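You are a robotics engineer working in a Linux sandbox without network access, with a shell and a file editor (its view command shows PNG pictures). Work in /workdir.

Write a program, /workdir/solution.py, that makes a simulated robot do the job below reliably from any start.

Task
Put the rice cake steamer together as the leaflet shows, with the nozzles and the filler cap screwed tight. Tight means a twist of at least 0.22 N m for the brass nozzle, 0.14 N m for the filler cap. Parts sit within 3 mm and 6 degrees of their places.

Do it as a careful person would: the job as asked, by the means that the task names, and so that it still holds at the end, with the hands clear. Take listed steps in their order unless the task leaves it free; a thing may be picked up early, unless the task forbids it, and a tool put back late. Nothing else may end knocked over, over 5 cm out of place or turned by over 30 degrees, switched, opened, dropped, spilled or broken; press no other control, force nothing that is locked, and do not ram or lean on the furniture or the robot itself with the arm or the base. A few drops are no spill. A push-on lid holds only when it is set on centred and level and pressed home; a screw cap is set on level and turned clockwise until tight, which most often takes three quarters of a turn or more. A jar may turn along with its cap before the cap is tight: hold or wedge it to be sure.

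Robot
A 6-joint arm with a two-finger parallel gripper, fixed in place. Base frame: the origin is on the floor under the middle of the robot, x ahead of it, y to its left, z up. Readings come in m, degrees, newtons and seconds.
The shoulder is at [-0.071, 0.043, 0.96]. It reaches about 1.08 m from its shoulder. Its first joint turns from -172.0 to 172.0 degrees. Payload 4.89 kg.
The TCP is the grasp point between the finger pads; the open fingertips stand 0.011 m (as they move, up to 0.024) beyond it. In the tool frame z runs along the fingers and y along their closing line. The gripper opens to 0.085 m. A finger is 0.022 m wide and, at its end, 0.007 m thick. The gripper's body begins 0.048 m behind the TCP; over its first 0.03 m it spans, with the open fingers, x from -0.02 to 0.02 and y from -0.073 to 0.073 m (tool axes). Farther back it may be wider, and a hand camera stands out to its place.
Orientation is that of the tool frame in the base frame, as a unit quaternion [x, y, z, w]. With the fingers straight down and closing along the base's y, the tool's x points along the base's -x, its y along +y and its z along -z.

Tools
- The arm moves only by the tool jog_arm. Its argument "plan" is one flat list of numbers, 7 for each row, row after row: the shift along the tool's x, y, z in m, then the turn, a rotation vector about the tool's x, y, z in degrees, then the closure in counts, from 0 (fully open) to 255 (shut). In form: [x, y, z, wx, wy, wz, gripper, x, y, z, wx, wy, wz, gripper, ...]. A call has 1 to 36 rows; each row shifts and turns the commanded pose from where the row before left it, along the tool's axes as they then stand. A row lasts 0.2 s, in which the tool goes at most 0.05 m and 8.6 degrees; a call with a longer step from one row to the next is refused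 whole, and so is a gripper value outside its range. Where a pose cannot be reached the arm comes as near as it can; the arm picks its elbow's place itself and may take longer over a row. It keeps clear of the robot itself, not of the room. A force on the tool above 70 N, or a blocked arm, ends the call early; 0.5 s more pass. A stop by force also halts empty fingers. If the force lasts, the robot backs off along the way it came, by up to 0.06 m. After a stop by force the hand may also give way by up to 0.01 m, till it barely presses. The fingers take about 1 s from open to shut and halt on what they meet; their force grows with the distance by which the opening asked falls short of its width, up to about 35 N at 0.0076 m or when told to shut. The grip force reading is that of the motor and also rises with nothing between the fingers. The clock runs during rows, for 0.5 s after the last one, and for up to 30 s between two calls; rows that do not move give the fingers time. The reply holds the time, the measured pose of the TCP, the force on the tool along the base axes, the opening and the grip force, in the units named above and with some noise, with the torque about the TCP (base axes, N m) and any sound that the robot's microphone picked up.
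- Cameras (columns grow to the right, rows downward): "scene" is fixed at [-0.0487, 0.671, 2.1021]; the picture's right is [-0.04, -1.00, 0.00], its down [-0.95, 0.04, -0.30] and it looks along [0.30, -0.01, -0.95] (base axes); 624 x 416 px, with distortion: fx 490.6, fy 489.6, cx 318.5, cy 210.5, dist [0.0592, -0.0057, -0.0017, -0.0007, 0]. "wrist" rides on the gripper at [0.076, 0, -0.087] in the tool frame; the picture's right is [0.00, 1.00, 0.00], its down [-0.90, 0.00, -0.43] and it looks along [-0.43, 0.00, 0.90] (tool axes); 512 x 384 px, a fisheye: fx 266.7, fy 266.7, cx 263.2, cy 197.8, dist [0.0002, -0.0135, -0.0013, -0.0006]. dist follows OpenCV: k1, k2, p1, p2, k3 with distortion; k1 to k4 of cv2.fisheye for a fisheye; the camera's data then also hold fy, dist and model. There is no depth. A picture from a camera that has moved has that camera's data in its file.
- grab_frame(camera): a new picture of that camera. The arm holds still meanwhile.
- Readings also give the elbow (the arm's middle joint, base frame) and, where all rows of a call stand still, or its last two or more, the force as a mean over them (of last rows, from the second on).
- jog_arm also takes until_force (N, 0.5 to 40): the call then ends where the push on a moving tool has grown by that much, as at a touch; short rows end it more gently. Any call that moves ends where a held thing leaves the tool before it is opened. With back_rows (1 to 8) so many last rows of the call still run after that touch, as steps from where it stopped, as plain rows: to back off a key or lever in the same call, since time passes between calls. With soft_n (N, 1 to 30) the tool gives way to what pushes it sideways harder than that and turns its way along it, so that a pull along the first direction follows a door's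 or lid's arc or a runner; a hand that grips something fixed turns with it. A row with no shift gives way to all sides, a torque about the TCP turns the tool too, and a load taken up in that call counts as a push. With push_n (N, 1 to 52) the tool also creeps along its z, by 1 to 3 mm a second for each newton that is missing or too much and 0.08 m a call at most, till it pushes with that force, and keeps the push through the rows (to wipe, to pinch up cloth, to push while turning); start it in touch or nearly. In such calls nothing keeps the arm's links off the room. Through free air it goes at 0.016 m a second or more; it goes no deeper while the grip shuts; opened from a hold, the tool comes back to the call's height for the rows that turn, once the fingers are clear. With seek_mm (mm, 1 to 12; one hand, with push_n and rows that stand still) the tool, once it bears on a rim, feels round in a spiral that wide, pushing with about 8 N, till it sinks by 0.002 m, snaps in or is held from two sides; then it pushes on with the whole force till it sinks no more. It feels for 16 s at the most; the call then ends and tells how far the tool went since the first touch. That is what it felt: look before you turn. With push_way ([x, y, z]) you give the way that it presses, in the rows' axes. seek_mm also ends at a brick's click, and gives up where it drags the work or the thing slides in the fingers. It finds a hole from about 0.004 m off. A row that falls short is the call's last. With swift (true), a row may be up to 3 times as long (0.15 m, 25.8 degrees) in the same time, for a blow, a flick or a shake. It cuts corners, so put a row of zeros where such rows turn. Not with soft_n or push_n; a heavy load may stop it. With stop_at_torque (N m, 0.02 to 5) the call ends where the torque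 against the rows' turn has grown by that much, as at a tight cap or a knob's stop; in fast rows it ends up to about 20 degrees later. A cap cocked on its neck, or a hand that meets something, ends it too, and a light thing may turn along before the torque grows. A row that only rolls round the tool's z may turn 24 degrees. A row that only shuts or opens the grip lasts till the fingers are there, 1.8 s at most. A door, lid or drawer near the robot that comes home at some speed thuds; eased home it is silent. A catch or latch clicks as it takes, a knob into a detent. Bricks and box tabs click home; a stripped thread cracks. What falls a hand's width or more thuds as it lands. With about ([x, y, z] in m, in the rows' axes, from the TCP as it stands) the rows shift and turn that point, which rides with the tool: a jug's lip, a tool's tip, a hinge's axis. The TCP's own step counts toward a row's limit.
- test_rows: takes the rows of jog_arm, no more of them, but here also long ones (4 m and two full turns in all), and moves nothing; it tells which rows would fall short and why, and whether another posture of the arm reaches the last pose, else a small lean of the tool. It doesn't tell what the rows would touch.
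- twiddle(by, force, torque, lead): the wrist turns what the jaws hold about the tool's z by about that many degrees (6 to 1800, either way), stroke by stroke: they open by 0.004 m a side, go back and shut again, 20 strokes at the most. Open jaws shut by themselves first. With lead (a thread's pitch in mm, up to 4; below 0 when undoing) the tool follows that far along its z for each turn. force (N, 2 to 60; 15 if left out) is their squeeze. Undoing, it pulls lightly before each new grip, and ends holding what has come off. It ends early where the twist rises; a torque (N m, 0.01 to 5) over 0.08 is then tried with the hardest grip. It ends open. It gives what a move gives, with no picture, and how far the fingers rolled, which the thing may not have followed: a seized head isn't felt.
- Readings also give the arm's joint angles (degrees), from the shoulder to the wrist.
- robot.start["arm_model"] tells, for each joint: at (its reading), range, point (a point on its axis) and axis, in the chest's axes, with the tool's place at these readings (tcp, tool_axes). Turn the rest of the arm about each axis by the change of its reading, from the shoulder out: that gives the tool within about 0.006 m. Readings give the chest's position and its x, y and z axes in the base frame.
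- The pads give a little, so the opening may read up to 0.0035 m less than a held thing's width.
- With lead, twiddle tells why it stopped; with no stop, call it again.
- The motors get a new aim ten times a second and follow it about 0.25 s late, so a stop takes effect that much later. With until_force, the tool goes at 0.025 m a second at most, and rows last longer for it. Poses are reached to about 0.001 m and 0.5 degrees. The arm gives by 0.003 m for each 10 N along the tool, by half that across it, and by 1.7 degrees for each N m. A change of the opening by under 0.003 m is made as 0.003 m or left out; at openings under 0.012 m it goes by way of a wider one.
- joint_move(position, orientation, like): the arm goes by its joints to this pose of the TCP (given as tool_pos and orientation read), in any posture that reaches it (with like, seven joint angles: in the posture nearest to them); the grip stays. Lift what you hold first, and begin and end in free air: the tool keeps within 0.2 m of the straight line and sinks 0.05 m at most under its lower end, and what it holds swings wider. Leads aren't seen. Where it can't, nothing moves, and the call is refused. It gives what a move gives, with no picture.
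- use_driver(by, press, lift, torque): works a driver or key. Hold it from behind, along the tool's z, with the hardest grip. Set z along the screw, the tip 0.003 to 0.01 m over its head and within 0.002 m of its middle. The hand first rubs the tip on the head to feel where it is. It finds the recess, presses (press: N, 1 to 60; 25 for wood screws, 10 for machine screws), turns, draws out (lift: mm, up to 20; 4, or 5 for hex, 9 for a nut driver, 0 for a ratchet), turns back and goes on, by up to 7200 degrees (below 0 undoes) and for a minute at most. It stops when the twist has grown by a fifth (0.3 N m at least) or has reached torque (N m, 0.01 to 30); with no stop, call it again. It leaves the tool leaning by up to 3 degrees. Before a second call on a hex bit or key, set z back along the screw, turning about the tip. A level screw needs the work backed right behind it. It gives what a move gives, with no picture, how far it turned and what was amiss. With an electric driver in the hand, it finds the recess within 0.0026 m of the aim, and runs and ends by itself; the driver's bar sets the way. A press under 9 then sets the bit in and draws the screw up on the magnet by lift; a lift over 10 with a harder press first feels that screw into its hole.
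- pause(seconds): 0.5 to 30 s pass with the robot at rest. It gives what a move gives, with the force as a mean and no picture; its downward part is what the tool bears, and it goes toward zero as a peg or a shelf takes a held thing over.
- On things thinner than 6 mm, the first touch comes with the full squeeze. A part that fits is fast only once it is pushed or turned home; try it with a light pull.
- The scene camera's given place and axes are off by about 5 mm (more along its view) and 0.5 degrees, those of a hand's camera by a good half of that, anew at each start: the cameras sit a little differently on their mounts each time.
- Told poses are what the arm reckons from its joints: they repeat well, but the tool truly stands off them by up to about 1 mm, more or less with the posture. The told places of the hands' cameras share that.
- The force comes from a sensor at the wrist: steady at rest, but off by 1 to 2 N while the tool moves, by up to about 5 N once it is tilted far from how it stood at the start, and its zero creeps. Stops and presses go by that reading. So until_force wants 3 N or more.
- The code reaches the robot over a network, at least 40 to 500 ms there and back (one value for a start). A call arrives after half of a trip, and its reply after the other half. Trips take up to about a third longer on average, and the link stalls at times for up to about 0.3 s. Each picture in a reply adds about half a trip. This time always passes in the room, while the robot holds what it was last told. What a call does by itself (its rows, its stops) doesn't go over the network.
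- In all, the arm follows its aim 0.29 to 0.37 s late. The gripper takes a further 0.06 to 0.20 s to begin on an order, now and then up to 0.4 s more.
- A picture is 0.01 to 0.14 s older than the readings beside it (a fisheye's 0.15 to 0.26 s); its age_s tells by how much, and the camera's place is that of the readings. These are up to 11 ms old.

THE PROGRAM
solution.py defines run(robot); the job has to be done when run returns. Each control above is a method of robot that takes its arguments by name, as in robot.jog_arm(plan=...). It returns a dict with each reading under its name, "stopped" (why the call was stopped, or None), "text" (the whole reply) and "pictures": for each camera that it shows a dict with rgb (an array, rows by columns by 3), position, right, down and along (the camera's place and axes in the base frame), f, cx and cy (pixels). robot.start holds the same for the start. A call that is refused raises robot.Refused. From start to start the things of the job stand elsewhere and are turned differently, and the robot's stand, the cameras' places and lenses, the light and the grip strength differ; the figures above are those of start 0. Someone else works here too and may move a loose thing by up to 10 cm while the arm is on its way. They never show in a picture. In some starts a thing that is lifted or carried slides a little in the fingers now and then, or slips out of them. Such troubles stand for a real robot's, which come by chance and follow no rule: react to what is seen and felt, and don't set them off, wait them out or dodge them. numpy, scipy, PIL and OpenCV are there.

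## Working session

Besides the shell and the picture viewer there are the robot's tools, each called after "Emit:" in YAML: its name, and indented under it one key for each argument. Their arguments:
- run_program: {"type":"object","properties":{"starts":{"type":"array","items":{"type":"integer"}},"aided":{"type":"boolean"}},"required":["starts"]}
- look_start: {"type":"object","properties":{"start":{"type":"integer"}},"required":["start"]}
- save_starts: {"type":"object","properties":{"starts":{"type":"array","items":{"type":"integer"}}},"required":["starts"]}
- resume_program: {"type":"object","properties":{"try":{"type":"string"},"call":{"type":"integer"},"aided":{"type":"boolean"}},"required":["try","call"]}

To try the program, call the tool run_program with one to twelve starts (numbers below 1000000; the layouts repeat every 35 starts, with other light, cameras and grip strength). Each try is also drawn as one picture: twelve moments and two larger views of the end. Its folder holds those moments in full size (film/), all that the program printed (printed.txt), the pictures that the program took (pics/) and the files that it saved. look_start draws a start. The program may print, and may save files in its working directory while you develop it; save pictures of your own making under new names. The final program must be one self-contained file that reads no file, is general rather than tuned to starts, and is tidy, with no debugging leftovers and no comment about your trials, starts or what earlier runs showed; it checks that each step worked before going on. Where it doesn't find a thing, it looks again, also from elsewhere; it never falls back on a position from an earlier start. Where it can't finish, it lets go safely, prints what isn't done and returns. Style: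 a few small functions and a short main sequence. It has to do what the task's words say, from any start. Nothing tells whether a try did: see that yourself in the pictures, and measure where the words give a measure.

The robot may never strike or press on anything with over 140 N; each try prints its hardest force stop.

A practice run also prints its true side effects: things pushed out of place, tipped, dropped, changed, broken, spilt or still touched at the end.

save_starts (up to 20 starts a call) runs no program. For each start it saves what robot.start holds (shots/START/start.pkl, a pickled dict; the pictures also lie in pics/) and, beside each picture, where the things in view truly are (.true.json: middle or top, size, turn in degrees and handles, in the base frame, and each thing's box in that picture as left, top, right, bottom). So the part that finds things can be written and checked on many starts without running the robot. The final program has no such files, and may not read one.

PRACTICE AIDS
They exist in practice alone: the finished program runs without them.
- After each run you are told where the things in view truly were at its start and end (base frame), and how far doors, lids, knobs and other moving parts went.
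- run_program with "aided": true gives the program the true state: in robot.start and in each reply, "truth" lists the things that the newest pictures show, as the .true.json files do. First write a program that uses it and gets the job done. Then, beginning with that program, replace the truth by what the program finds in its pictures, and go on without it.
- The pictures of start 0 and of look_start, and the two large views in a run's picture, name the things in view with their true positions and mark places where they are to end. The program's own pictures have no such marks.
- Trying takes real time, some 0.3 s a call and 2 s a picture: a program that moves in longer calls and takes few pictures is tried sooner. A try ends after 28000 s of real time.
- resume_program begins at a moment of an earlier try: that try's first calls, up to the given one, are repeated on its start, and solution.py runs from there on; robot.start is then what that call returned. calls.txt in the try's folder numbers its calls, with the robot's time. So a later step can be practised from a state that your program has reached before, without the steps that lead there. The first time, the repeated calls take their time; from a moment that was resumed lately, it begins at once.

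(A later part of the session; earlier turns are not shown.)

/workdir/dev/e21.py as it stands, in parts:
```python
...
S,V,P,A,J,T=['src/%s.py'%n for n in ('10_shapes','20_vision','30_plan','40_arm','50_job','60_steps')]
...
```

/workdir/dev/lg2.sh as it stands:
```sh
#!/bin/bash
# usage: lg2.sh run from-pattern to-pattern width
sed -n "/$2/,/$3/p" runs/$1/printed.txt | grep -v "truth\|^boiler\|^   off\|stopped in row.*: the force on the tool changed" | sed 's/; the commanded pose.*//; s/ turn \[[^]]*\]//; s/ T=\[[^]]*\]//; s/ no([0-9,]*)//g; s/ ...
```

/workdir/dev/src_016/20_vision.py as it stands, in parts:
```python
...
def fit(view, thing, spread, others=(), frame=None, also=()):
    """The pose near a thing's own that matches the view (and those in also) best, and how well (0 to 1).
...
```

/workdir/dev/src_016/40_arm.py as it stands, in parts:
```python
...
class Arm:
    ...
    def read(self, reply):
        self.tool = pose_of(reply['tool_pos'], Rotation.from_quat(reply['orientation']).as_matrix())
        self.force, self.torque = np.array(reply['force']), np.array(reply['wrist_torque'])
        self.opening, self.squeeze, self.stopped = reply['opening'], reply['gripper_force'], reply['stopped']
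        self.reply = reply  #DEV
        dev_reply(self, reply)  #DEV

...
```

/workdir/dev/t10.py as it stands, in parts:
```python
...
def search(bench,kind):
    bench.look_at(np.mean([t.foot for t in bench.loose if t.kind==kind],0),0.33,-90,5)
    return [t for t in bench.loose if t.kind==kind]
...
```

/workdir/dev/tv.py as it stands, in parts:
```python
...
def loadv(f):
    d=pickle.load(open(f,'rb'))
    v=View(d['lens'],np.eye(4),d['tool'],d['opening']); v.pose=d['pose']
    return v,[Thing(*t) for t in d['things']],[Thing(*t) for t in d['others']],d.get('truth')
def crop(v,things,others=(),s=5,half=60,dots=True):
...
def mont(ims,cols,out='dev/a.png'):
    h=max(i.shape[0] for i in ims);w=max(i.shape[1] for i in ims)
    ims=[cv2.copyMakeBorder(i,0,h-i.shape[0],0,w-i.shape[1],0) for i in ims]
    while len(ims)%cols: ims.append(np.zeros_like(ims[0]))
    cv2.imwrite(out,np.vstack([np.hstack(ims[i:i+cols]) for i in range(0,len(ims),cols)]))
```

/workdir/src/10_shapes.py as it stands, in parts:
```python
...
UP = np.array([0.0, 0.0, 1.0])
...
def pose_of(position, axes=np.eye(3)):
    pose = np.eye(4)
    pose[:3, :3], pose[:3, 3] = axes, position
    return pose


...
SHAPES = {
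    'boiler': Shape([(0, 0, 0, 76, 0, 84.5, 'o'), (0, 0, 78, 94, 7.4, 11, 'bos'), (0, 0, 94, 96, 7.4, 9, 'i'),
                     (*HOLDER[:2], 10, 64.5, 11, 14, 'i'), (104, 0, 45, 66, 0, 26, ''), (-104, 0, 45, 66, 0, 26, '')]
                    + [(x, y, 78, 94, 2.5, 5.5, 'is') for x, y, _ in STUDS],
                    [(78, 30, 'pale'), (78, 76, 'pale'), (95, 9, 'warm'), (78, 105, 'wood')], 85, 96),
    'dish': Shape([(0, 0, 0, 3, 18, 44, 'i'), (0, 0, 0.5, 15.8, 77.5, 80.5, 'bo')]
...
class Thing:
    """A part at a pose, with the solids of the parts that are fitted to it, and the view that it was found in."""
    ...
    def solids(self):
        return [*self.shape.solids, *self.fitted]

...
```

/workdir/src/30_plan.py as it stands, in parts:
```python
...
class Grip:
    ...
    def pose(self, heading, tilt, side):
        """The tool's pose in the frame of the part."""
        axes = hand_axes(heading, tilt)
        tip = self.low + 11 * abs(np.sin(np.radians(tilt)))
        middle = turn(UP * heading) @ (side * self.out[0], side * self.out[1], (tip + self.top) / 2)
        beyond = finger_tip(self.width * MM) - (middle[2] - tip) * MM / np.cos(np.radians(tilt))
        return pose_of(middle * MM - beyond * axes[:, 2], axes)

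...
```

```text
truly, at the start (base frame, m): steamer boiler middle [0.425, 0.666, 0.788], turned 114.0 degrees; drip dish middle [0.24, 0.891, 0.752], turned -20.0 degrees; bamboo tube middle [0.575, 0.507, 0.799], turned -45.0 degrees; rattan sleeve middle [0.513, 0.446, 0.764], turned -45.0 degrees; bamboo tube middle [0.626, 0.456, 0.799], turned -5.0 degrees; rattan sleeve middle [0.564, 0.395, 0.764], turned -45.0 degrees; bamboo tube middle [0.677, 0.405, 0.799], turned 35.0 degrees; rattan sleeve middle [0.627, 0.356, 0.764], turned -75.0 degrees; push stick middle [0.721, 0.481, 0.813], turned -45.0 degrees; brass nozzle middle [0.099, 0.849, 0.76], turned -45.0 degrees; brass nozzle middle [0.143, 0.78, 0.76], turned 23.0 degrees; brass nozzle middle [0.198, 0.75, 0.76], turned -45.0 degrees; filler cap middle [0.65, 0.552, 0.755], turned -45.0 degrees; bamboo tube tray middle [0.622, 0.453, 0.752], turned -45.0 degrees
truly, at the end (base frame, m): steamer boiler middle [0.423, 0.664, 0.788], turned 115.0 degrees; drip dish middle [0.426, 0.665, 0.826], turned -6.0 degrees; bamboo tube middle [0.376, 0.642, 0.888], turned -31.0 degrees; rattan sleeve middle [0.47, 0.634, 0.893], turned -31.0 degrees; bamboo tube middle [0.431, 0.718, 0.888], turned 18.0 degrees; rattan sleeve middle [0.376, 0.642, 0.893], turned -20.0 degrees; bamboo tube middle [0.469, 0.633, 0.888], turned 59.0 degrees; rattan sleeve middle [0.43, 0.717, 0.893], turned -41.0 degrees; push stick middle [0.38, 0.572, 0.827], turned -44.0 degrees; brass nozzle middle [0.431, 0.718, 0.837], turned -116.0 degrees; brass nozzle middle [0.376, 0.642, 0.837], turned 58.0 degrees; brass nozzle middle [0.469, 0.633, 0.837], turned -58.0 degrees; filler cap middle [0.425, 0.664, 0.833], turned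 9.0 degrees; bamboo tube tray middle [0.622, 0.453, 0.752], turned -45.0 degrees; drip dish tray middle [0.212, 0.863, 0.747], turned -45.0 degrees; leaflet middle [0.717, 0.785, 0.873], turned -42.0 degrees
                                                                                                                                                                                                                                                                                                                                                                                                                                                                                                                                                                                                                                                                                                                                                                                                                                                                                                                                                                                                                                                                                                                                                                                                                                                                                                                                                                                                                                                                                                                                                                                                                                                                                                                                                                                                                                                                                                                                                                                                                                                                                                                                                                                                                                                                               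                                                                                                                                                                                                    
twists 0.40 0.47 0.40 0.22 left 0 real 2624
t=514 drill: tube from 51 tilt 23
t=783 drill: stick from 28 tilt 9

start 51: the program ran to its end; ended at 1310 s after 492 calls; force stops 0; side effects: none; picture: runs/017_start51/film.png
truly, at the start (base frame, m): steamer boiler middle [0.564, 0.752, 0.788], turned 123.0 degrees; drip dish middle [0.346, 0.926, 0.752], turned -20.0 degrees; bamboo tube middle [0.678, 0.552, 0.799], turned -40.0 degrees; rattan sleeve middle [0.622, 0.485, 0.764], turned -40.0 degrees; bamboo tube middle [0.733, 0.505, 0.799], turned 0.0 degrees; rattan sleeve middle [0.678, 0.439, 0.764], turned -40.0 degrees; bamboo tube middle [0.789, 0.459, 0.799], turned 40.0 degrees; rattan sleeve middle [0.733, 0.392, 0.764], turned -40.0 degrees; push stick middle [0.826, 0.539, 0.813], turned -40.0 degrees; brass nozzle middle [0.205, 0.884, 0.76], turned -45.0 degrees; brass nozzle middle [0.254, 0.834, 0.76], turned -45.0 degrees; brass nozzle middle [0.304, 0.785, 0.76], turned -45.0 degrees; filler cap middle [0.75, 0.603, 0.755], turned -40.0 degrees
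truly, at the end (base frame, m): steamer boiler middle [0.564, 0.751, 0.788], turned 122.0 degrees; drip dish middle [0.566, 0.752, 0.826], turned 2.0 degrees; bamboo tube middle [0.614, 0.727, 0.888], turned -103.0 degrees; rattan sleeve middle [0.52, 0.723, 0.893], turned -8.0 degrees; bamboo tube middle [0.52, 0.723, 0.888], turned 22.0 degrees; rattan sleeve middle [0.564, 0.807, 0.893], turned 32.0 degrees; bamboo tube middle [0.563, 0.806, 0.888], turned 111.0 degrees; rattan sleeve middle [0.613, 0.727, 0.893], turned 47.0 degrees; push stick middle [0.534, 0.655, 0.827], turned -7.0 degrees; brass nozzle middle [0.563, 0.806, 0.837], turned 31.0 degrees; brass nozzle middle [0.52, 0.723, 0.837], turned 11.0 degrees; brass nozzle middle [0.613, 0.727, 0.837], turned -168.0 degrees; filler cap middle [0.565, 0.752, 0.833], turned 29.0 degrees; bamboo tube tray middle [0.73, 0.502, 0.752], turned -40.0 degrees; leaflet middle [0.751, 0.931, 0.873], turned -44.0 degrees; drip dish tray middle [0.318, 0.898, 0.747], turned -45.0 degrees
                                                                                                                                                                                                                                                                                                                                                                                                                                                                                                                                                                                                                                                                                                                                                                                                                                                                                                                                                                                                                                                                                                                                                                                                                                                                                                                                                                                              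                                                                                                                                                                                                                                                                                                                                                                                                                                                                                                                                                                                                                                                                                                                                                                                                                                                                                                                                                                                                      
twists 0.30 0.38 0.38 0.25 left 0 real 4077
t=100 drill: dish from 68 tilt 1
t=152 the boiler is no longer where it was
t=901 drill: tube from 63 tilt 14
t=1088 drill: sleeve from 52 tilt 26

start 53: the program ran to its end; ended at 980 s after 435 calls; force stops 0; side effects: none; picture: runs/017_start53/film.png
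truly, at the start (base frame, m): steamer boiler middle [0.451, 0.59, 0.788], turned 39.0 degrees; drip dish middle [0.291, 0.793, 0.752], turned -18.0 degrees; bamboo tube middle [0.628, 0.418, 0.799], turned -45.0 degrees; rattan sleeve middle [0.567, 0.356, 0.764], turned -45.0 degrees; bamboo tube middle [0.666, 0.365, 0.799], turned -133.0 degrees; rattan sleeve middle [0.618, 0.305, 0.764], turned -45.0 degrees; bamboo tube middle [0.73, 0.316, 0.799], turned 35.0 degrees; rattan sleeve middle [0.669, 0.254, 0.764], turned -45.0 degrees; push stick middle [0.775, 0.391, 0.813], turned -45.0 degrees; brass nozzle middle [0.152, 0.745, 0.76], turned -43.0 degrees; brass nozzle middle [0.203, 0.697, 0.76], turned -43.0 degrees; brass nozzle middle [0.255, 0.65, 0.76], turned -43.0 degrees; filler cap middle [0.704, 0.462, 0.755], turned -45.0 degrees
truly, at the end (base frame, m): steamer boiler middle [0.45, 0.588, 0.788], turned 39.0 degrees; drip dish middle [0.452, 0.587, 0.826], turned -81.0 degrees; bamboo tube middle [0.433, 0.536, 0.888], turned -26.0 degrees; rattan sleeve middle [0.506, 0.595, 0.893], turned -26.0 degrees; bamboo tube middle [0.417, 0.628, 0.888], turned -105.0 degrees; rattan sleeve middle [0.433, 0.536, 0.893], turned -16.0 degrees; bamboo tube middle [0.505, 0.595, 0.888], turned 64.0 degrees; rattan sleeve middle [0.417, 0.628, 0.893], turned -6.0 degrees; push stick middle [0.35, 0.605, 0.827], turned 32.0 degrees; brass nozzle middle [0.417, 0.628, 0.837], turned -81.0 degrees; brass nozzle middle [0.505, 0.595, 0.837], turned -179.0 degrees; brass nozzle middle [0.432, 0.536, 0.837], turned -118.0 degrees; filler cap middle [0.452, 0.586, 0.833], turned -18.0 degrees; drip dish tray middle [0.264, 0.764, 0.747], turned -43.0 degrees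; leaflet middle [0.58, 0.858, 0.873], turned -40.0 degrees
                                                                                                                                                                                                                                                                                                                                                                                                                                                                                                                                                                                                                                                                                                                                                                                                                                                                                                                                                                                                                                                                                                                                                                                                                                                                                                                                                                                                                                                                                                                                                                                                                                                                                                                                                                                                                                                                                                                                                                                                                                                                                                                                                                                                                                                                                                                                                                                                                                    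                                         
twists 0.33 0.37 0.39 0.23 left 0 real 3232
t=739 drill: stick from 54 tilt 9
t=901 the stick does not go on its seat

start 71: the program ran to its end; ended at 1146 s after 433 calls; force stops 0; side effects: none; picture: runs/017_start71/film.png
truly, at the start (base frame, m): steamer boiler middle [0.462, 0.797, 0.788], turned 42.0 degrees; drip dish middle [0.278, 0.977, 0.752], turned -22.0 degrees; bamboo tube middle [0.592, 0.601, 0.799], turned -48.0 degrees; rattan sleeve middle [0.527, 0.544, 0.764], turned -48.0 degrees; bamboo tube middle [0.639, 0.547, 0.799], turned -8.0 degrees; rattan sleeve middle [0.574, 0.49, 0.764], turned -48.0 degrees; bamboo tube middle [0.687, 0.493, 0.799], turned 32.0 degrees; rattan sleeve middle [0.622, 0.436, 0.764], turned -48.0 degrees; push stick middle [0.736, 0.566, 0.813], turned -48.0 degrees; brass nozzle middle [0.135, 0.94, 0.76], turned -47.0 degrees; brass nozzle middle [0.183, 0.889, 0.76], turned -47.0 degrees; brass nozzle middle [0.23, 0.837, 0.76], turned -47.0 degrees; filler cap middle [0.67, 0.641, 0.755], turned -48.0 degrees
truly, at the end (base frame, m): steamer boiler middle [0.46, 0.796, 0.788], turned 42.0 degrees; drip dish middle [0.461, 0.793, 0.826], turned -78.0 degrees; bamboo tube middle [0.592, 0.601, 0.799], turned -48.0 degrees; rattan sleeve middle [0.527, 0.544, 0.764], turned -48.0 degrees; bamboo tube middle [0.639, 0.547, 0.799], turned -8.0 degrees; rattan sleeve middle [0.574, 0.49, 0.764], turned -48.0 degrees; bamboo tube middle [0.687, 0.493, 0.799], turned 32.0 degrees; rattan sleeve middle [0.622, 0.436, 0.764], turned -48.0 degrees; push stick middle [0.736, 0.566, 0.813], turned -48.0 degrees; brass nozzle middle [0.514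, 0.805, 0.837], turned -92.0 degrees; brass nozzle middle [0.425, 0.834, 0.837], turned 46.0 degrees; brass nozzle middle [0.445, 0.742, 0.837], turned -134.0 degrees; filler cap middle [0.254, 0.911, 0.755], turned -158.0 degrees; drip dish tray middle [0.249, 0.95, 0.747], turned -47.0 degrees; leaflet middle [0.608, 1.07, 0.873], turned -41.0 degrees
                                                                                                                                                                                                                                                                                                                                                                                                                                                                                                                                                                                                                                                                                                                                                                                                                                                                                                                                                                                                                                                                                                                                                                                                                                                                                                                                                                                                                                                                                                                                                                                                                                                                                                                                                                                                                                                                                                                                                                                                                                                                                                                           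                                                                                                                                                          
twists 0.55 0.60 0.42 left 8 real 4205
t=274 drill: nozzle from 26 tilt 36
t=578 drill: cap from 64 tilt 38
t=706 the cap does not go on its seat
t=837 the cap does not go on its seat
t=964 the cap does not go on its seat
t=1094 the cap does not go on its seat
t=1140 the cap is no longer where it was

start 82: the program ran to its end; ended at 970 s after 437 calls; force stops 0; side effects: none; picture: runs/017_start82/film.png
truly, at the start (base frame, m): steamer boiler middle [0.551, 0.674, 0.788], turned 27.0 degrees; drip dish middle [0.394, 0.902, 0.752], turned -20.0 degrees; bamboo tube middle [0.716, 0.507, 0.799], turned -45.0 degrees; rattan sleeve middle [0.655, 0.446, 0.764], turned -45.0 degrees; bamboo tube middle [0.776, 0.483, 0.799], turned 113.0 degrees; rattan sleeve middle [0.706, 0.395, 0.764], turned -45.0 degrees; bamboo tube middle [0.818, 0.405, 0.799], turned 35.0 degrees; rattan sleeve middle [0.756, 0.344, 0.764], turned -45.0 degrees; push stick middle [0.862, 0.481, 0.813], turned -45.0 degrees; brass nozzle middle [0.252, 0.86, 0.76], turned -45.0 degrees; brass nozzle middle [0.296, 0.791, 0.76], turned 142.0 degrees; brass nozzle middle [0.35, 0.761, 0.76], turned -45.0 degrees; filler cap middle [0.792, 0.552, 0.755], turned -45.0 degrees
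truly, at the end (base frame, m): steamer boiler middle [0.551, 0.673, 0.788], turned 26.0 degrees; drip dish middle [0.552, 0.671, 0.826], turned -94.0 degrees; bamboo tube middle [0.522, 0.627, 0.888], turned -30.0 degrees; rattan sleeve middle [0.606, 0.667, 0.893], turned -69.0 degrees; bamboo tube middle [0.529, 0.719, 0.888], turned 139.0 degrees; rattan sleeve middle [0.522, 0.627, 0.893], turned -19.0 degrees; bamboo tube middle [0.606, 0.668, 0.888], turned 41.0 degrees; rattan sleeve middle [0.53, 0.72, 0.893], turned -50.0 degrees; push stick middle [0.46, 0.712, 0.827], turned -160.0 degrees; brass nozzle middle [0.522, 0.626, 0.837], turned -124.0 degrees; brass nozzle middle [0.606, 0.668, 0.837], turned 161.0 degrees; brass nozzle middle [0.528, 0.72, 0.837], turned -76.0 degrees; filler cap middle [0.552, 0.671, 0.833], turned 22.0 degrees; drip dish tray middle [0.365, 0.874, 0.747], turned -45.0 degrees; leaflet middle [0.791, 0.904, 0.873], turned -40.0 degrees
                                                                                                                                                                                                                                                                                                                                                                                                                                                                                                                                                                                                                                                                                                                                                                                                                                                                                                                                                                                                                                                                                                                                                                                                                                                                                                                                                                                                                                                            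                                                                                                                                                                                                                                                                                                                                                                                                                                                                                                                                                                                                                                                                                                                                                                                                                                                                                                                                                                           
twists 0.40 0.37 0.35 0.21 left 0 real 3118
t=115 the arm was stopped (stopped in row 6: the held thing left the tool; t
t=802 drill: stick from 37 tilt 20

start 77: the program ran to its end; ended at 1157 s after 486 calls; force stops 0; side effects: none; picture: runs/017_start77/film.png
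truly, at the start (base frame, m): steamer boiler middle [0.648, 0.637, 0.788], turned -151.0 degrees; drip dish middle [0.423, 0.841, 0.752], turned -22.0 degrees; bamboo tube middle [0.752, 0.472, 0.799], turned -45.0 degrees; rattan sleeve middle [0.69, 0.41, 0.764], turned -45.0 degrees; bamboo tube middle [0.787, 0.414, 0.799], turned -124.0 degrees; rattan sleeve middle [0.741, 0.359, 0.764], turned -45.0 degrees; bamboo tube middle [0.817, 0.334, 0.799], turned -150.0 degrees; rattan sleeve middle [0.765, 0.291, 0.764], turned -162.0 degrees; push stick middle [0.898, 0.445, 0.813], turned -45.0 degrees; brass nozzle middle [0.28, 0.802, 0.76], turned -47.0 degrees; brass nozzle middle [0.328, 0.751, 0.76], turned -47.0 degrees; brass nozzle middle [0.376, 0.7, 0.76], turned -47.0 degrees; filler cap middle [0.827, 0.516, 0.755], turned -45.0 degrees
truly, at the end (base frame, m): steamer boiler middle [0.648, 0.637, 0.788], turned -152.0 degrees; drip dish middle [0.646, 0.64, 0.826], turned -32.0 degrees; bamboo tube middle [0.672, 0.592, 0.888], turned -36.0 degrees; rattan sleeve middle [0.672, 0.592, 0.893], turned -27.0 degrees; bamboo tube middle [0.675, 0.685, 0.888], turned -156.0 degrees; rattan sleeve middle [0.593, 0.641, 0.893], turned -18.0 degrees; bamboo tube middle [0.594, 0.641, 0.888], turned -113.0 degrees; rattan sleeve middle [0.676, 0.684, 0.893], turned -76.0 degrees; push stick middle [0.742, 0.601, 0.827], turned -37.0 degrees; brass nozzle middle [0.675, 0.685, 0.837], turned 45.0 degrees; brass nozzle middle [0.593, 0.641, 0.837], turned -11.0 degrees; brass nozzle middle [0.673, 0.592, 0.837], turned -46.0 degrees; filler cap middle [0.647, 0.639, 0.833], turned -17.0 degrees; leaflet middle [0.862, 0.794, 0.873], turned -44.0 degrees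; bamboo tube tray middle [0.799, 0.417, 0.752], turned -45.0 degrees
                                                                                                                                                                                                                                                                                                                                                                                                                                                                                                                                                                                                                                                                                                                                                                                                                                                                                                                                                                                                                                                                                                                                                                                                                                                                                                                                                                                                                                                                                                                                                                                                                                                                                                                                                                                                                                                                                                                                                                                                                                                                                                                                                                                                                                        
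twists 0.41 0.34 0.41 0.21 left 0 real 3502
t=110 the arm was stopped (stopped in row 5: the held thing left the tool; t
t=155 drill: nozzle from 60 tilt 28
t=713 drill: tube from 65 tilt 8
t=771 the arm was stopped (stopped in row 5: the held thing left the tool; t
t=862 the sleeve is no longer where it was
t=1023 drill: sleeve from 27 tilt 33

start 87: the program ran to its end; ended at 1085 s after 455 calls; force stops 0; side effects: none; picture: runs/017_start87/film.png
truly, at the start (base frame, m): steamer boiler middle [0.494, 0.769, 0.788], turned -39.0 degrees; drip dish middle [0.267, 0.939, 0.752], turned -16.0 degrees; bamboo tube middle [0.609, 0.549, 0.799], turned -45.0 degrees; rattan sleeve middle [0.548, 0.488, 0.764], turned -45.0 degrees; bamboo tube middle [0.66, 0.498, 0.799], turned -5.0 degrees; rattan sleeve middle [0.599, 0.437, 0.764], turned -45.0 degrees; bamboo tube middle [0.686, 0.423, 0.799], turned -16.0 degrees; rattan sleeve middle [0.628, 0.363, 0.764], turned -98.0 degrees; push stick middle [0.756, 0.523, 0.813], turned -45.0 degrees; brass nozzle middle [0.13, 0.886, 0.76], turned -41.0 degrees; brass nozzle middle [0.159, 0.824, 0.76], turned 14.0 degrees; brass nozzle middle [0.236, 0.795, 0.76], turned -41.0 degrees; filler cap middle [0.685, 0.594, 0.755], turned -45.0 degrees
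truly, at the end (base frame, m): steamer boiler middle [0.495, 0.768, 0.788], turned -39.0 degrees; drip dish middle [0.493, 0.766, 0.826], turned -39.0 degrees; bamboo tube middle [0.512, 0.715, 0.888], turned -34.0 degrees; rattan sleeve middle [0.528, 0.807, 0.893], turned 25.0 degrees; bamboo tube middle [0.527, 0.808, 0.888], turned 85.0 degrees; rattan sleeve middle [0.513, 0.715, 0.893], turned -25.0 degrees; bamboo tube middle [0.44, 0.775, 0.888], turned 18.0 degrees; rattan sleeve middle [0.44, 0.775, 0.893], turned -26.0 degrees; push stick middle [0.491, 0.867, 0.827], turned 31.0 degrees; brass nozzle middle [0.44, 0.775, 0.837], turned -39.0 degrees; brass nozzle middle [0.512, 0.715, 0.837], turned -40.0 degrees; brass nozzle middle [0.527, 0.808, 0.837], turned -127.0 degrees; filler cap middle [0.493, 0.766, 0.833], turned 11.0 degrees; leaflet middle [0.773, 0.847, 0.873], turned -47.0 degrees; drip dish tray middle [0.241, 0.908, 0.747], turned -41.0 degrees
                                                                                                                                                                                                                                                                                                                                                                                                                                                                                                                                                                                                                                                                                                                                                                                                                                                                                                                                                                                                                                                                                                                                                                                                                                                                                                                                                                                                                                                              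                                                                                                                                                                                                                                                                                                                                                                                                                                                                                                                                                                                                                                                                                                                                                                                                                                                                                                                                                                                
twists 0.35 0.43 0.35 0.27 left 0 real 3326
t=297 drill: nozzle from 60 tilt 29
t=718 drill: tube from 25 tilt 22
t=1002 drill: stick from 44 tilt 5
```

```bash
cd /workdir; echo == 46; dev/lg2.sh 017_start46 "saved nozzle done" "Not done" 135 | grep -v "stroke\|boiler boiler\|^ loose" | head -24; echo == 51; dev/lg2.sh 017_start51 "drill: dish" "saved dish" 150 | grep -v "^ loose"; echo == 53;  dev/lg2.sh 017_start53 "drill: stick" "saved stick" 160 | grep -v "^ loose"
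```

```text
== 46
== saved nozzle done call 109 t=253 real=674 cpu=47
plan nozzle (228,686) cost 14.9 tilt 65 pick slack 378 roll 12 place slack 36 roll 31
 pick nozzle q 0.93 moved [-0. -1. 2.4] lean 110.3 err [ 0.9 -0.2 0.6] tilt 111 [v22]
 askew nozzle q 0.97 moved [ 0.6 -0.2 2.4] lean 111.3 err [1.5 0.7 0.4] tilt 111 [v23]
Trouble: something is in the way of the fingers
 TROUBLE call 115 t=277.1 p=[206.5 655.9 776.4] F=[3. 0.3 0.8] w=38.1 sq=0
plan nozzle (228,686) cost 16.2 tilt 65 pick slack 377 roll 11 place slack 36 roll 31
 pick nozzle q 0.92 moved [-0.4 -1. 3. ] lean 109.7 err [ 1. -0.3 0.5] tilt 111 [v27]
 askew nozzle q 0.95 moved [ 0.2 -0.2 3.2] lean 111.2 err [1.6 0.7 0.3] tilt 111 [v28]
Trouble: something is in the way of the fingers
 TROUBLE call 128 t=321.4 p=[206.4 656.5 775.9] F=[2.9 0.9 0.4] w=38.1 sq=0
plan nozzle (228,684) cost 10.8 tilt 65 pick slack 373 roll 12 place slack 53 roll 31
 pick nozzle q 0.96 moved [-0. 0.8 -2.1] lean 109.9 err [1.7 1.1 0. ] tilt 111 [v32]
 askew nozzle q 0.93 moved [-0.3 0.4 -1.6] lean 111.0 err [1.5 0.8 0.3] tilt 111 [v33]
Trouble: something is in the way of the fingers
 TROUBLE call 141 t=365.1 p=[203.8 655.8 777.8] F=[ 2.4 -0.2 0.7] w=38.1 sq=0
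plan nozzle (226,685) cost 15.7 tilt 65 pick slack 385 roll 11 place slack 53 roll 31
 pick nozzle q 0.88 moved [ 0.3 -0.2 -0.1] lean 108.7 err [ 1. -0. 0.6] tilt 111 [v37]
 askew nozzle q 0.95 moved [0.7 0.1 0.5] lean 111.6 err [1.4 0.6 0.4] tilt 111 [v38]
Trouble: something is in the way of the fingers
 TROUBLE call 154 t=403.2 p=[206.4 653.4 775.8] F=[2.8 0.8 1.1] w=38.4 sq=0
plan nozzle (195,650) cost 35.6 tilt 65 pick slack 81 roll -158 place slack 130 roll -94
 pick nozzle q 0.46 moved [ 0.8 -1.3 -1.8] lean 100.8 err [ -9.8 -13.2 -7.3] tilt 111 [v42]
 askew nozzle q 0.59 moved [-4. -0.8 -4.9] lean 97.5 err [-13.4 -13.9 -9.5] tilt 111 [v43]
== 51
Trouble: drill: dish from 68 tilt 1
 TROUBLE call 37 t=100.4 p=[337.1 837.7 870.5] F=[ 0.1 0.5 -0.6] w=0.0 sq=17
plan dish (363,907) cost 5.3 tilt 0 pick slack 48 roll 72 place slack 61 roll 30
 pick dish q 0.97 moved [-0.1 -0. 0.5] lean 0.0 err [-1.1 -0.5 0.9] tilt 0 [v8]
 shut t=144.1 p=[348.7 829.7 771.6] F=[0.2 0.8 2.7] w=3.6 sq=17
 0.37/0.97/0.97/ held dish q 0.97 moved [ 0.2 -1.5 -6.8] lean 4.1 err [-0.5 0.6 1.5] tilt 4 [v9]
 boiler boiler q 0.43 moved [-0.4 -0.2 -0. ] lean 0.0 [v10]
Trouble: the boiler is no longer where it was
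 TROUBLE call 56 t=151.5 p=[646.5 668.7 921.2] F=[-0.1 0.2 -1.7] w=3.6 sq=17
 put down [0.3465 0.9265 0.7452] lean 0 off 0.9 t=165.2 p=[358.1 847.8 773.6] F=[-0.2 -0.3 -1.5] w=3.6 sq=18
plan dish (347,926) cost 5.3 tilt 0 pick slack 35 roll 84 place slack 85 roll 62
 pick dish q 0.98 moved [-0. 0.1 0.4] lean 0.0 err [-1.2 0.4 0.8] tilt 0 [v14]
 shut t=207.9 p=[319.7 851.7 771.4] F=[-0.1 -0.4 3.3] w=3.6 sq=18
 0.95/0.95/0.94/ held dish q 0.95 moved [-0.4 -0.7 -3.5] lean 2.1 err [-0.7 0.2 0.2] tilt 2 [v15]
 boiler boiler q 0.83 moved [-0.3 0.3 0. ] lean 0.0 [v16]
 0.98/0.99/0.99/ held dish q 0.98 moved [ 0.2 -0.1 -0.1] lean 0.2 err [-0.6 -0.2 0.8] tilt 0 [v17]
 down, short by -0.1 t=228.2 p=[543.3 677.6 845.6] F=[-0.1 0.1 -1.1] w=4.0 sq=18
 boiler boiler q 0.86 moved [ 0.3 -0. 0. ] lean 0.0 [v18]
 check dish q 0.83 moved [ 1.5 0.8 -0.7] lean 0.3 err [ 0.2 0.9 -0.3] tilt 0 [v19]
== saved dish done call 86 t=232 real=606 cpu=51
t=100 drill: dish from 68 tilt 1
t=152 the boiler is no longer where it was
t=901 drill: tube from 63 tilt 14
t=1088 drill: sleeve from 52 tilt 26
== 53
Trouble: drill: stick from 54 tilt 9
 TROUBLE call 350 t=739.4 p=[759.8 421.4 955.4] F=[-0.2 -1.5 -0.4] w=0.0 sq=30
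plan stick (735,442) cost 4.3 tilt 65 pick slack 74 roll 101 place slack 383 roll 99
 pick stick q 0.92 moved [0.4 0.1 2.4] lean 85.6 err [0.8 0.5 0.8] tilt 86 [v85]
 askew stick q 0.97 moved [0.2 0. 3. ] lean 86.0 err [0.6 0.5 0.8] tilt 86 [v86]
 shut t=797.7 p=[676.4 551.6 780.1] F=[-1. -0.6 0.4] w=13.6 sq=38
 0.71/0.90/0.93/ held stick q 0.90 moved [ 1.2 -0.4 0.2] lean 85.9 err [ 1. -0.1 0.4] tilt 86 [v87]
 put down [0.566 0.3531 0.7443] lean 0 off 0.0 t=808.3 p=[582.3 352.8 871.3] F=[-3.4 -0.2 -1.3] w=13.6 sq=38
plan stick (567,352) cost 0.2 tilt 0 pick slack 290 roll -98 place slack 230 roll -105
 pick stick q 0.79 moved [ 0.2 -0.3 -0.1] lean 0.0 err [ 1.2 -0.6 0.3] tilt 0 [v89]
 askew stick q 0.91 moved [-1.1 1.5 -1.5] lean 0.7 err [ 0.4 0.5 -1.2] tilt 0 [v90]
 shut t=828.9 p=[567.2 350.6 873.6] F=[-0.8 -0.5 0.5] w=13.9 sq=38
 0.71/0.90/0.91/ held stick q 0.90 moved [0.9 0.6 1.5] lean 0.5 err [ 0.1 -0. 0.4] tilt 1 [v91]
 boiler boiler q 0.86 moved [ 0. 0.4 -0. ] lean 0.0 [v92]
 0.83/0.83/0.94/ held stick q 0.94 moved [-1. -0.2 -3.6] lean 1.4 err [-2.2 0.4 -2.7] tilt 0 [v93]
 down, short by -3.3 t=848.8 p=[357.1 606.6 887.9] F=[-1.4 0.1 0.3] w=13.9 sq=38
 t=866.2 the tool went since the first touch: [-0.0057, 0.0024, -0.0008]
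 down, short by -4.2 t=866.2 p=[351.6 609.1 887. ] F=[-2.9 -6.4 8.4] w=13.6 sq=38
 0.74/0.86/0.96/ held stick q 0.96 moved [ 4.1 -2.9 -1.5] lean 4.3 err [-4. 1.2 -5.2] tilt 2 [v94]
 down, short by 42.5 t=875.8 p=[362.9 604.4 934.7] F=[-1.3 -0.5 2. ] w=13.6 sq=38
 t=884.5 the tool went since the first touch: [-0.0019, -0.0026, -0.035] | stopped in row 4: it sank and bears again, or is held from two sides
 down, short by 7.4 t=884.5 p=[360.3 601.8 899.6] F=[-0.5 -0.7 1.5] w=13.6 sq=38
 0.93/0.95/0.94/ held stick q 0.93 moved [-1.6 1. -0.1] lean 1.0 err [-4.7 2. -6. ] tilt 4 [v95]
 down, short by 40.4 t=893.8 p=[361.9 604.3 932.9] F=[-1.4 -0.3 -0.1] w=13.6 sq=38
 t=899.0 the tool went since the first touch: [-0.0003, -0.0007, -0.0276] | stopped in row 4: it sank and bears again, or is held from two sides
 down, short by 10.0 t=899.0 p=[361.1 602.8 902.5] F=[-1.5 -0.1 0.7] w=13.6 sq=38
Trouble: the stick does not go on its seat
 TROUBLE call 403 t=901.0 p=[361. 602.6 947. ] F=[-1. -0.4 -0.5] w=13.6 sq=38
 put down [0.6461 0.2731 0.7386] lean 0 off -5.7 t=914.2 p=[650.9 263.9 872.8] F=[-1.4 -0.7 1.1] w=13.6 sq=38
plan stick (646,273) cost 0.8 tilt 0 pick slack 261 roll 113 place slack 233 roll 73
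 pick stick q 0.91 moved [ 0.6 0.4 -0.1] lean 0.0 err [ 0.8 -0.2 0.3] tilt 0 [v99]
 shut t=951.0 p=[647.8 273.9 874.4] F=[-0.5 -1.1 0.7] w=13.9 sq=38
 0.90/0.90/0.96/ held stick q 0.96 moved [ 4.8 -2.1 -0.5] lean 1.8 err [ 2.5 -0.8 0.1] tilt 0 [v100]
 boiler boiler q 0.80 moved [-0.2 0.2 0. ] lean 0.0 [v101]
 0.94/0.94/0.96/ held stick q 0.94 moved [-2.7 1.2 -0.1] lean 1.2 err [ 1.5 -0. 0.2] tilt 1 [v102]
 down, short by -0.6 t=971.3 p=[350. 605.2 888.5] F=[-0.6 -0.7 1.6] w=13.9 sq=38
 boiler boiler q 0.85 moved [ 0.5 -0.4 -0. ] lean 0.0 [v103]
 check stick q 0.95 moved [-1.2 -1.1 -1.2] lean 0.1 err [ 1.2 0.2 -0.8] tilt 0 [v104]
== saved stick done call 433 t=975 real=3226 cpu=130
t=739 drill: stick from 54 tilt 9
t=901 the stick does not go on its seat
```

```bash
cd /workdir && python3 - <<'EOF'
import re,glob,collections,numpy as np
D=collections.defaultdict(list); C=collections.defaultdict(list); S=collections.defaultdict(list)
for f in glob.glob('runs/01[4567]_*/printed.txt'):
    kind=None
    for l in open(f):
        m=re.search(r'held (\w+) q ([\d.]+) moved \[([^\]]*)\].*lean ([\d.]+) err \[([^\]]*)\]',l)
        if m and float(m[4])<20:
            kind=m[1]; D[kind].append((*np.array(m[5].split(),float),float(m[4])))
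        m=re.search(r'check (\w+) q ([\d.]+) moved \[([^\]]*)\]',l)
        if m: C[m[1]].append(np.array(m[3].split(),float))
        m=re.search(r'down, short by ([-\d.]+)',l)
        if m: S[kind].append(float(m[1]))
np.set_printoptions(precision=1,suppress=True,linewidth=200)
for k in D:
    a=np.array(D[k]); c=np.array(C[k]); s=np.sort(S[k])
    print(k,len(a),'xy err pct50/95/100',np.percentile(np.hypot(a[:,0],a[:,1]),[50,95,100]),'z',np.percentile(a[:,2],[0,5,50,95,100]),'| check xy max %.1f z'%np.hypot(c[:,0],c[:,1]).max(),np.percentile(c[:,2],[0,50,100]),'| short',len(s),s[:3],s[-8:])
EOF
cat > dev/t13.py <<'EOF'
exec(open('dev/tv.py').read())
ims=[]
for f in ('091','093','100'):
    v,T,O,tr=loadv(glob.glob('runs/017_start53/v%s_held*.pkl'%f)[0])
    ims.append(crop(v,T,s=5,half=55)); ims.append(crop(v,T,s=5,half=55,dots=False))
mont(ims[0::2]+ims[1::2],3)
EOF
python3 dev/t13.py
```

```text
dish 94 xy err pct50/95/100 [0.9 1.8 2.6] z [-1.2 -0.8 -0.1  1.   1.6] | check xy max 2.2 z [-2.3 -1.3  0.8] | short 46 [-0.8 -0.7 -0.6] [0.4 0.5 0.5 0.6 0.7 0.8 1.1 2.2]
tube 184 xy err pct50/95/100 [0.9 1.7 6.4] z [-1.7 -0.7  0.1  1.2  3.2] | check xy max 2.2 z [-1.  -0.1  1.3] | short 90 [-0.7 -0.5 -0.3] [0.7 0.7 0.7 0.7 0.8 0.8 1.1 1.4]
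stick 82 xy err pct50/95/100 [1.6 3.8 5.1] z [-6.  -2.7 -0.2  1.6  2.2] | check xy max 3.2 z [-3.6 -1.   0.3] | short 47 [-4.2 -3.3 -3.3] [ 1.8  2.2  7.4  8.8 10.  40.4 42.5 43.6]
nozzle 198 xy err pct50/95/100 [0.8 1.8 2.5] z [-1.6 -0.9  0.2  1.3  2.3] | check xy max 1.1 z [-1.3  0.1  1.2] | short 104 [-1.  -0.7 -0.4] [1.4 1.5 1.6 4.5 5.4 6.4 6.5 7.1]
cap 78 xy err pct50/95/100 [0.8 1.7 2. ] z [-1.2 -1.  -0.   1.5  1.7] | check xy max 0.3 z [-1.1 -0.5 -0.1] | short 60 [-0.9 -0.7 -0.4] [ 9.9  9.9  9.9 10.  10.  10.1 10.1 10.1]
sleeve 184 xy err pct50/95/100 [0.8 1.6 2.3] z [-1.8 -0.9  0.2  1.1  1.5] | check xy max 1.9 z [-0.8  0.3  1.6] | short 92 [-0.3 -0.2 -0.2] [ 1.   1.   1.5  1.6  1.6  1.6 41.5 46.6]
```

View /workdir/dev/a.png

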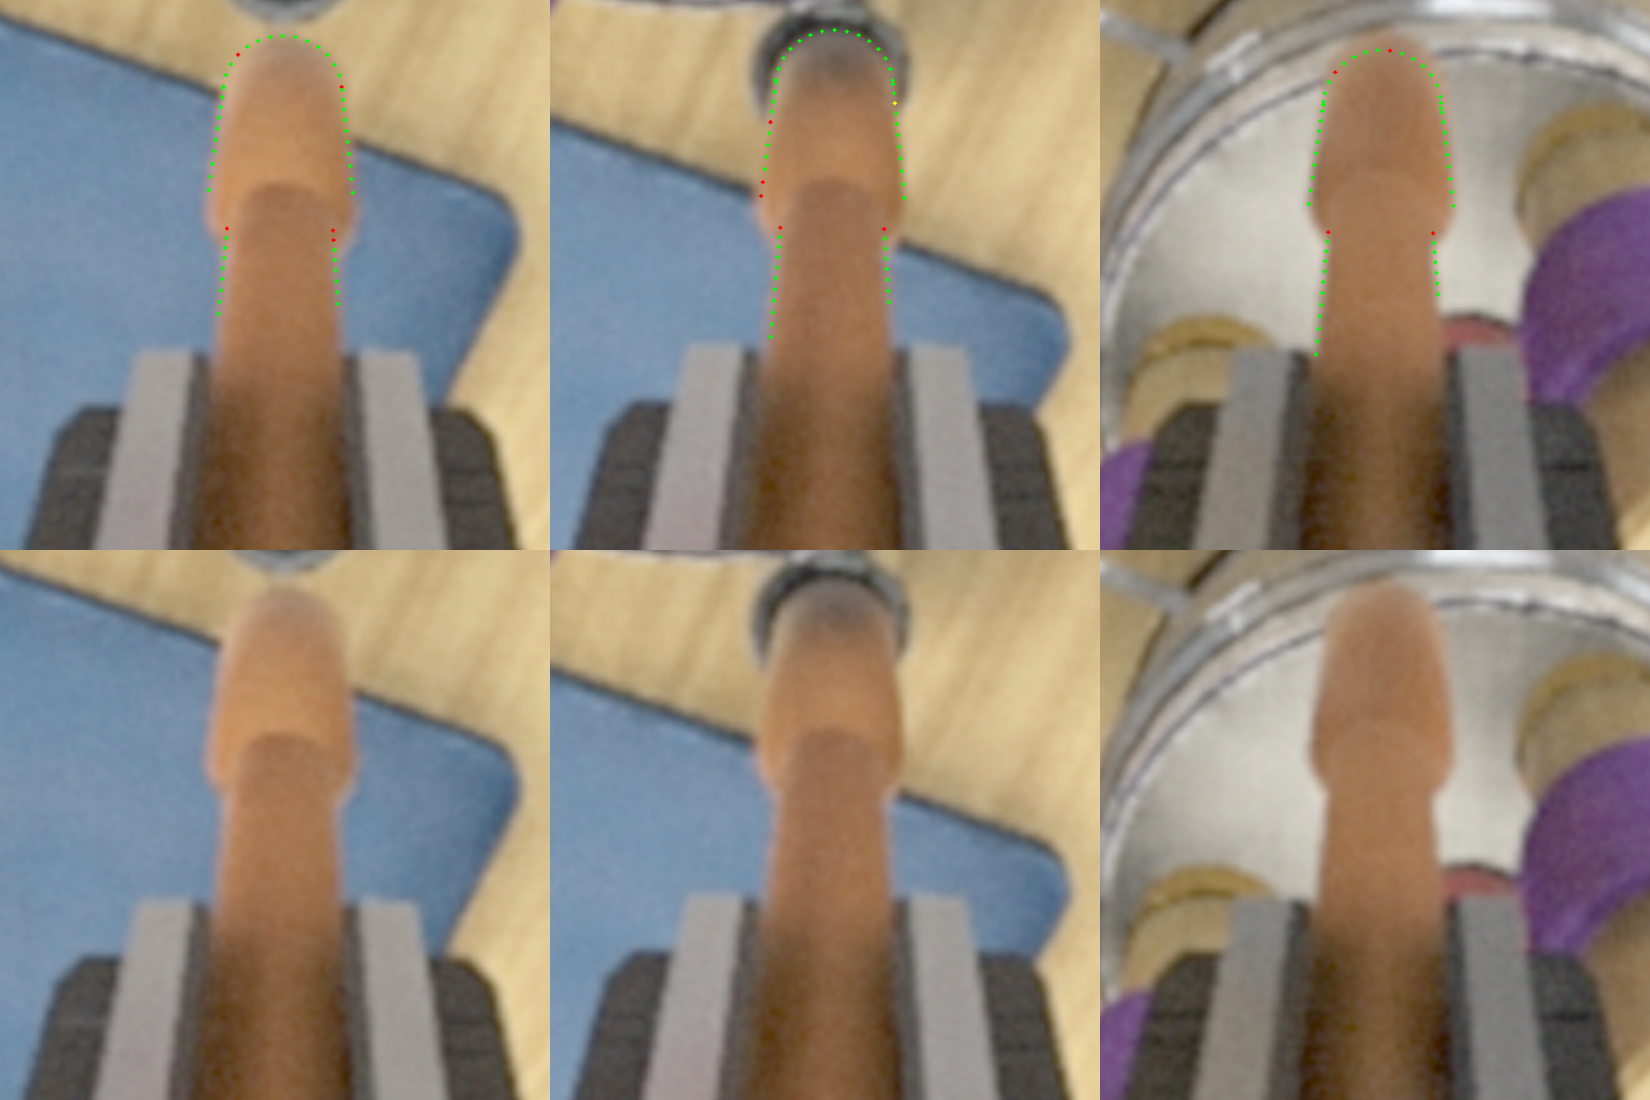

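```bash
cd /workdir && cat > dev/t14.py <<'EOF'
exec(open('dev/tv.py').read())
import re
cases=[]
for f in sorted(glob.glob('runs/01[4567]_*/v*held_stick.pkl')):
    v,T,O,tr=loadv(f)
    t=[x for x in tr if x['name']=='push stick']
    if not t or T[0].lying or t[0]['tilt']>1: continue
    cases.append((f,v,T[0],np.array(t[0]['centre'])))
print(len(cases))
# common offset of reckoned against true places is unknown, so start from the true centre, upright
def trial(edges,margins,shares,spread):
    SHAPES['stick'].solids[0]=(0,0,0,50.3,0,10.1,edges)
    E=[];Q=[];n=0
    for f,v,T,c in cases:
        g=Thing('stick',pose_of(c-UP*0.069)); pose,quality=None,-1
        for k,(share,m) in enumerate(zip(shares,margins)):
            tried=fit(v,g,np.array(spread)*share,(),v.tool@pose_of((0,0,0.012)))
            if tried[1]>quality+m: pose,quality=tried; kk=k
        n+=kk>0; E.append((pose[:3,3]-g.foot)*1000); Q.append(quality)
    E=np.array(E); xy=np.hypot(E[:,0],E[:,1])
    print(edges,margins,'wide',n,'q',np.percentile(Q,[0,50]).round(2),'xy',np.percentile(xy,[50,90,100]).round(1),'z',np.percentile(E[:,2],[0,5,50,95,100]).round(1),flush=True)
for e in ('bs','bfs','bos'):
    trial(e,(0,0.06,0.06),(0.2,1,3),(2,0.5,2,0.5,3,0))
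trial('bfs',(0,0.08,0.12),(0.2,1,3),(2,0.5,2,0.5,3,0))
EOF
OMP_NUM_THREADS=1 timeout 550 python3 dev/t14.py
```

```text
77
bs (0, 0.06, 0.06) wide 52 q [0.87 0.95] xy [1.2 2.9 6.3] z [-9.2 -3.6  0.2  1.1  1.7]
bfs (0, 0.06, 0.06) wide 50 q [0.84 0.93] xy [1.3 3.6 6.2] z [-9.3 -4.5 -0.2  0.5  1.2]
bos (0, 0.06, 0.06) wide 43 q [0.79 0.86] xy [1.2 2.9 6.2] z [-9.1 -2.   0.   1.2  2.1]
bfs (0, 0.08, 0.12) wide 33 q [0.78 0.92] xy [1.2 2.6 6.2] z [-9.3 -2.   0.1  0.4  1.1]
```

```bash
cd /workdir && python3 - <<'EOF'
import re,glob,numpy as np
np.set_printoptions(precision=1,suppress=True,linewidth=200)
for f in sorted(glob.glob('runs/01[4567]_*/printed.txt')):
    prev=''
    for l in open(f):
        m=re.search(r'([\d./]+) held (\w+) q ([\d.]+) moved \[([^\]]*)\].*lean ([\d.]+) err \[([^\]]*)\] tilt (\d+)',l)
        if m and float(m[5])<20 and m[2]!='dish':
            mv=np.array(m[4].split(),float); e=np.array(m[6].split(),float)
            if np.linalg.norm(mv)>2.4: print(f[5:-12],m[1],m[2],'moved',mv,'lean',m[5],'true',m[7],'err',e,'(after seek)' if 'short' in prev else '')
        if 'loose' not in l and 'truth' not in l and 'stopped' not in l and 'boiler' not in l: prev=l
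EOF
```

```text
014_start10 0.60/0.99/0.97/ nozzle moved [ 0.3  0.1 -2.5] lean 2.2 true 2 err [ 2.1 -1.3  0.1] 
014_start10 0.83/0.97/0.98/ stick moved [2.9 0.7 0.6] lean 0.6 true 0 err [1.8 0.5 0.6] 
014_start5 0.72/0.96/0.98/ stick moved [2.7 0.2 0.3] lean 0.4 true 0 err [ 1.9 -0.   0.6] 
015_start10 0.83/0.97/0.98/ stick moved [ 1.7  2.4 -1.4] lean 1.2 true 1 err [ 1.6  0.9 -2.1] 
015_start47 0.96/0.94/0.99/ stick moved [0.5 2.4 0.1] lean 1.0 true 0 err [-0.5 -0.6 -0.3] 
016_start41 0.59/0.98/0.97/ sleeve moved [-1.6 -1.3  5.9] lean 0.4 true 0 err [-0.6 -0.  -0.3] 
016_start42 0.91/0.95/0.96/ stick moved [-1.   2.4 -0.1] lean 1.0 true 1 err [-0.6  0.6 -0.7] 
016_start42 0.78/0.93/0.93/ stick moved [-0.  -1.4  2. ] lean 2.1 true 1 err [-1.2  2.1  1.4] 
016_start43 0.45/0.59/0.67/ tube moved [  9.4  -6.4 -17.3] lean 4.1 true 1 err [ 4.3 -4.8  3.2] 
016_start43 0.63/0.95/0.93/ tube moved [-6.5  7.8 -2.1] lean 4.0 true 4 err [ 1.  -0.3 -0.1] 
016_start43 0.71/0.88/0.88/ sleeve moved [-0.1  0.7  2.3] lean 5.3 true 0 err [ 1.2 -0.1 -1.7] 
016_start43 0.71/0.84/0.91/ stick moved [ 5.6 -1.3  0.4] lean 2.2 true 0 err [ 3.  -0.7 -0.2] 
016_start54 0.74/0.98/0.96/ stick moved [ 3.8 -0.7 -0.1] lean 1.3 true 0 err [ 2.2 -0.5  0.1] 
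016_start79 0.56/0.59/1.00/ tube moved [  0.4  -0.  -15.2] lean 0.6 true 1 err [0.  0.9 0.1] 
017_start37 0.78/0.87/0.95/ stick moved [ 2.  -1.5 -4.5] lean 0.4 true 0 err [ 1.8 -1.1 -2.2] 
017_start53 0.83/0.83/0.94/ stick moved [-1.  -0.2 -3.6] lean 1.4 true 0 err [-2.2  0.4 -2.7] 
017_start53 0.74/0.86/0.96/ stick moved [ 4.1 -2.9 -1.5] lean 4.3 true 2 err [-4.   1.2 -5.2] (after seek)
017_start53 0.90/0.90/0.96/ stick moved [ 4.8 -2.1 -0.5] lean 1.8 true 0 err [ 2.5 -0.8  0.1] 
017_start53 0.94/0.94/0.96/ stick moved [-2.7  1.2 -0.1] lean 1.2 true 1 err [ 1.5 -0.   0.2] 
017_start82 0.57/0.92/0.86/ sleeve moved [ 0.7  0.1 -6. ] lean 0.4 true 1 err [ 0.5 -0.3  0.6] 
```

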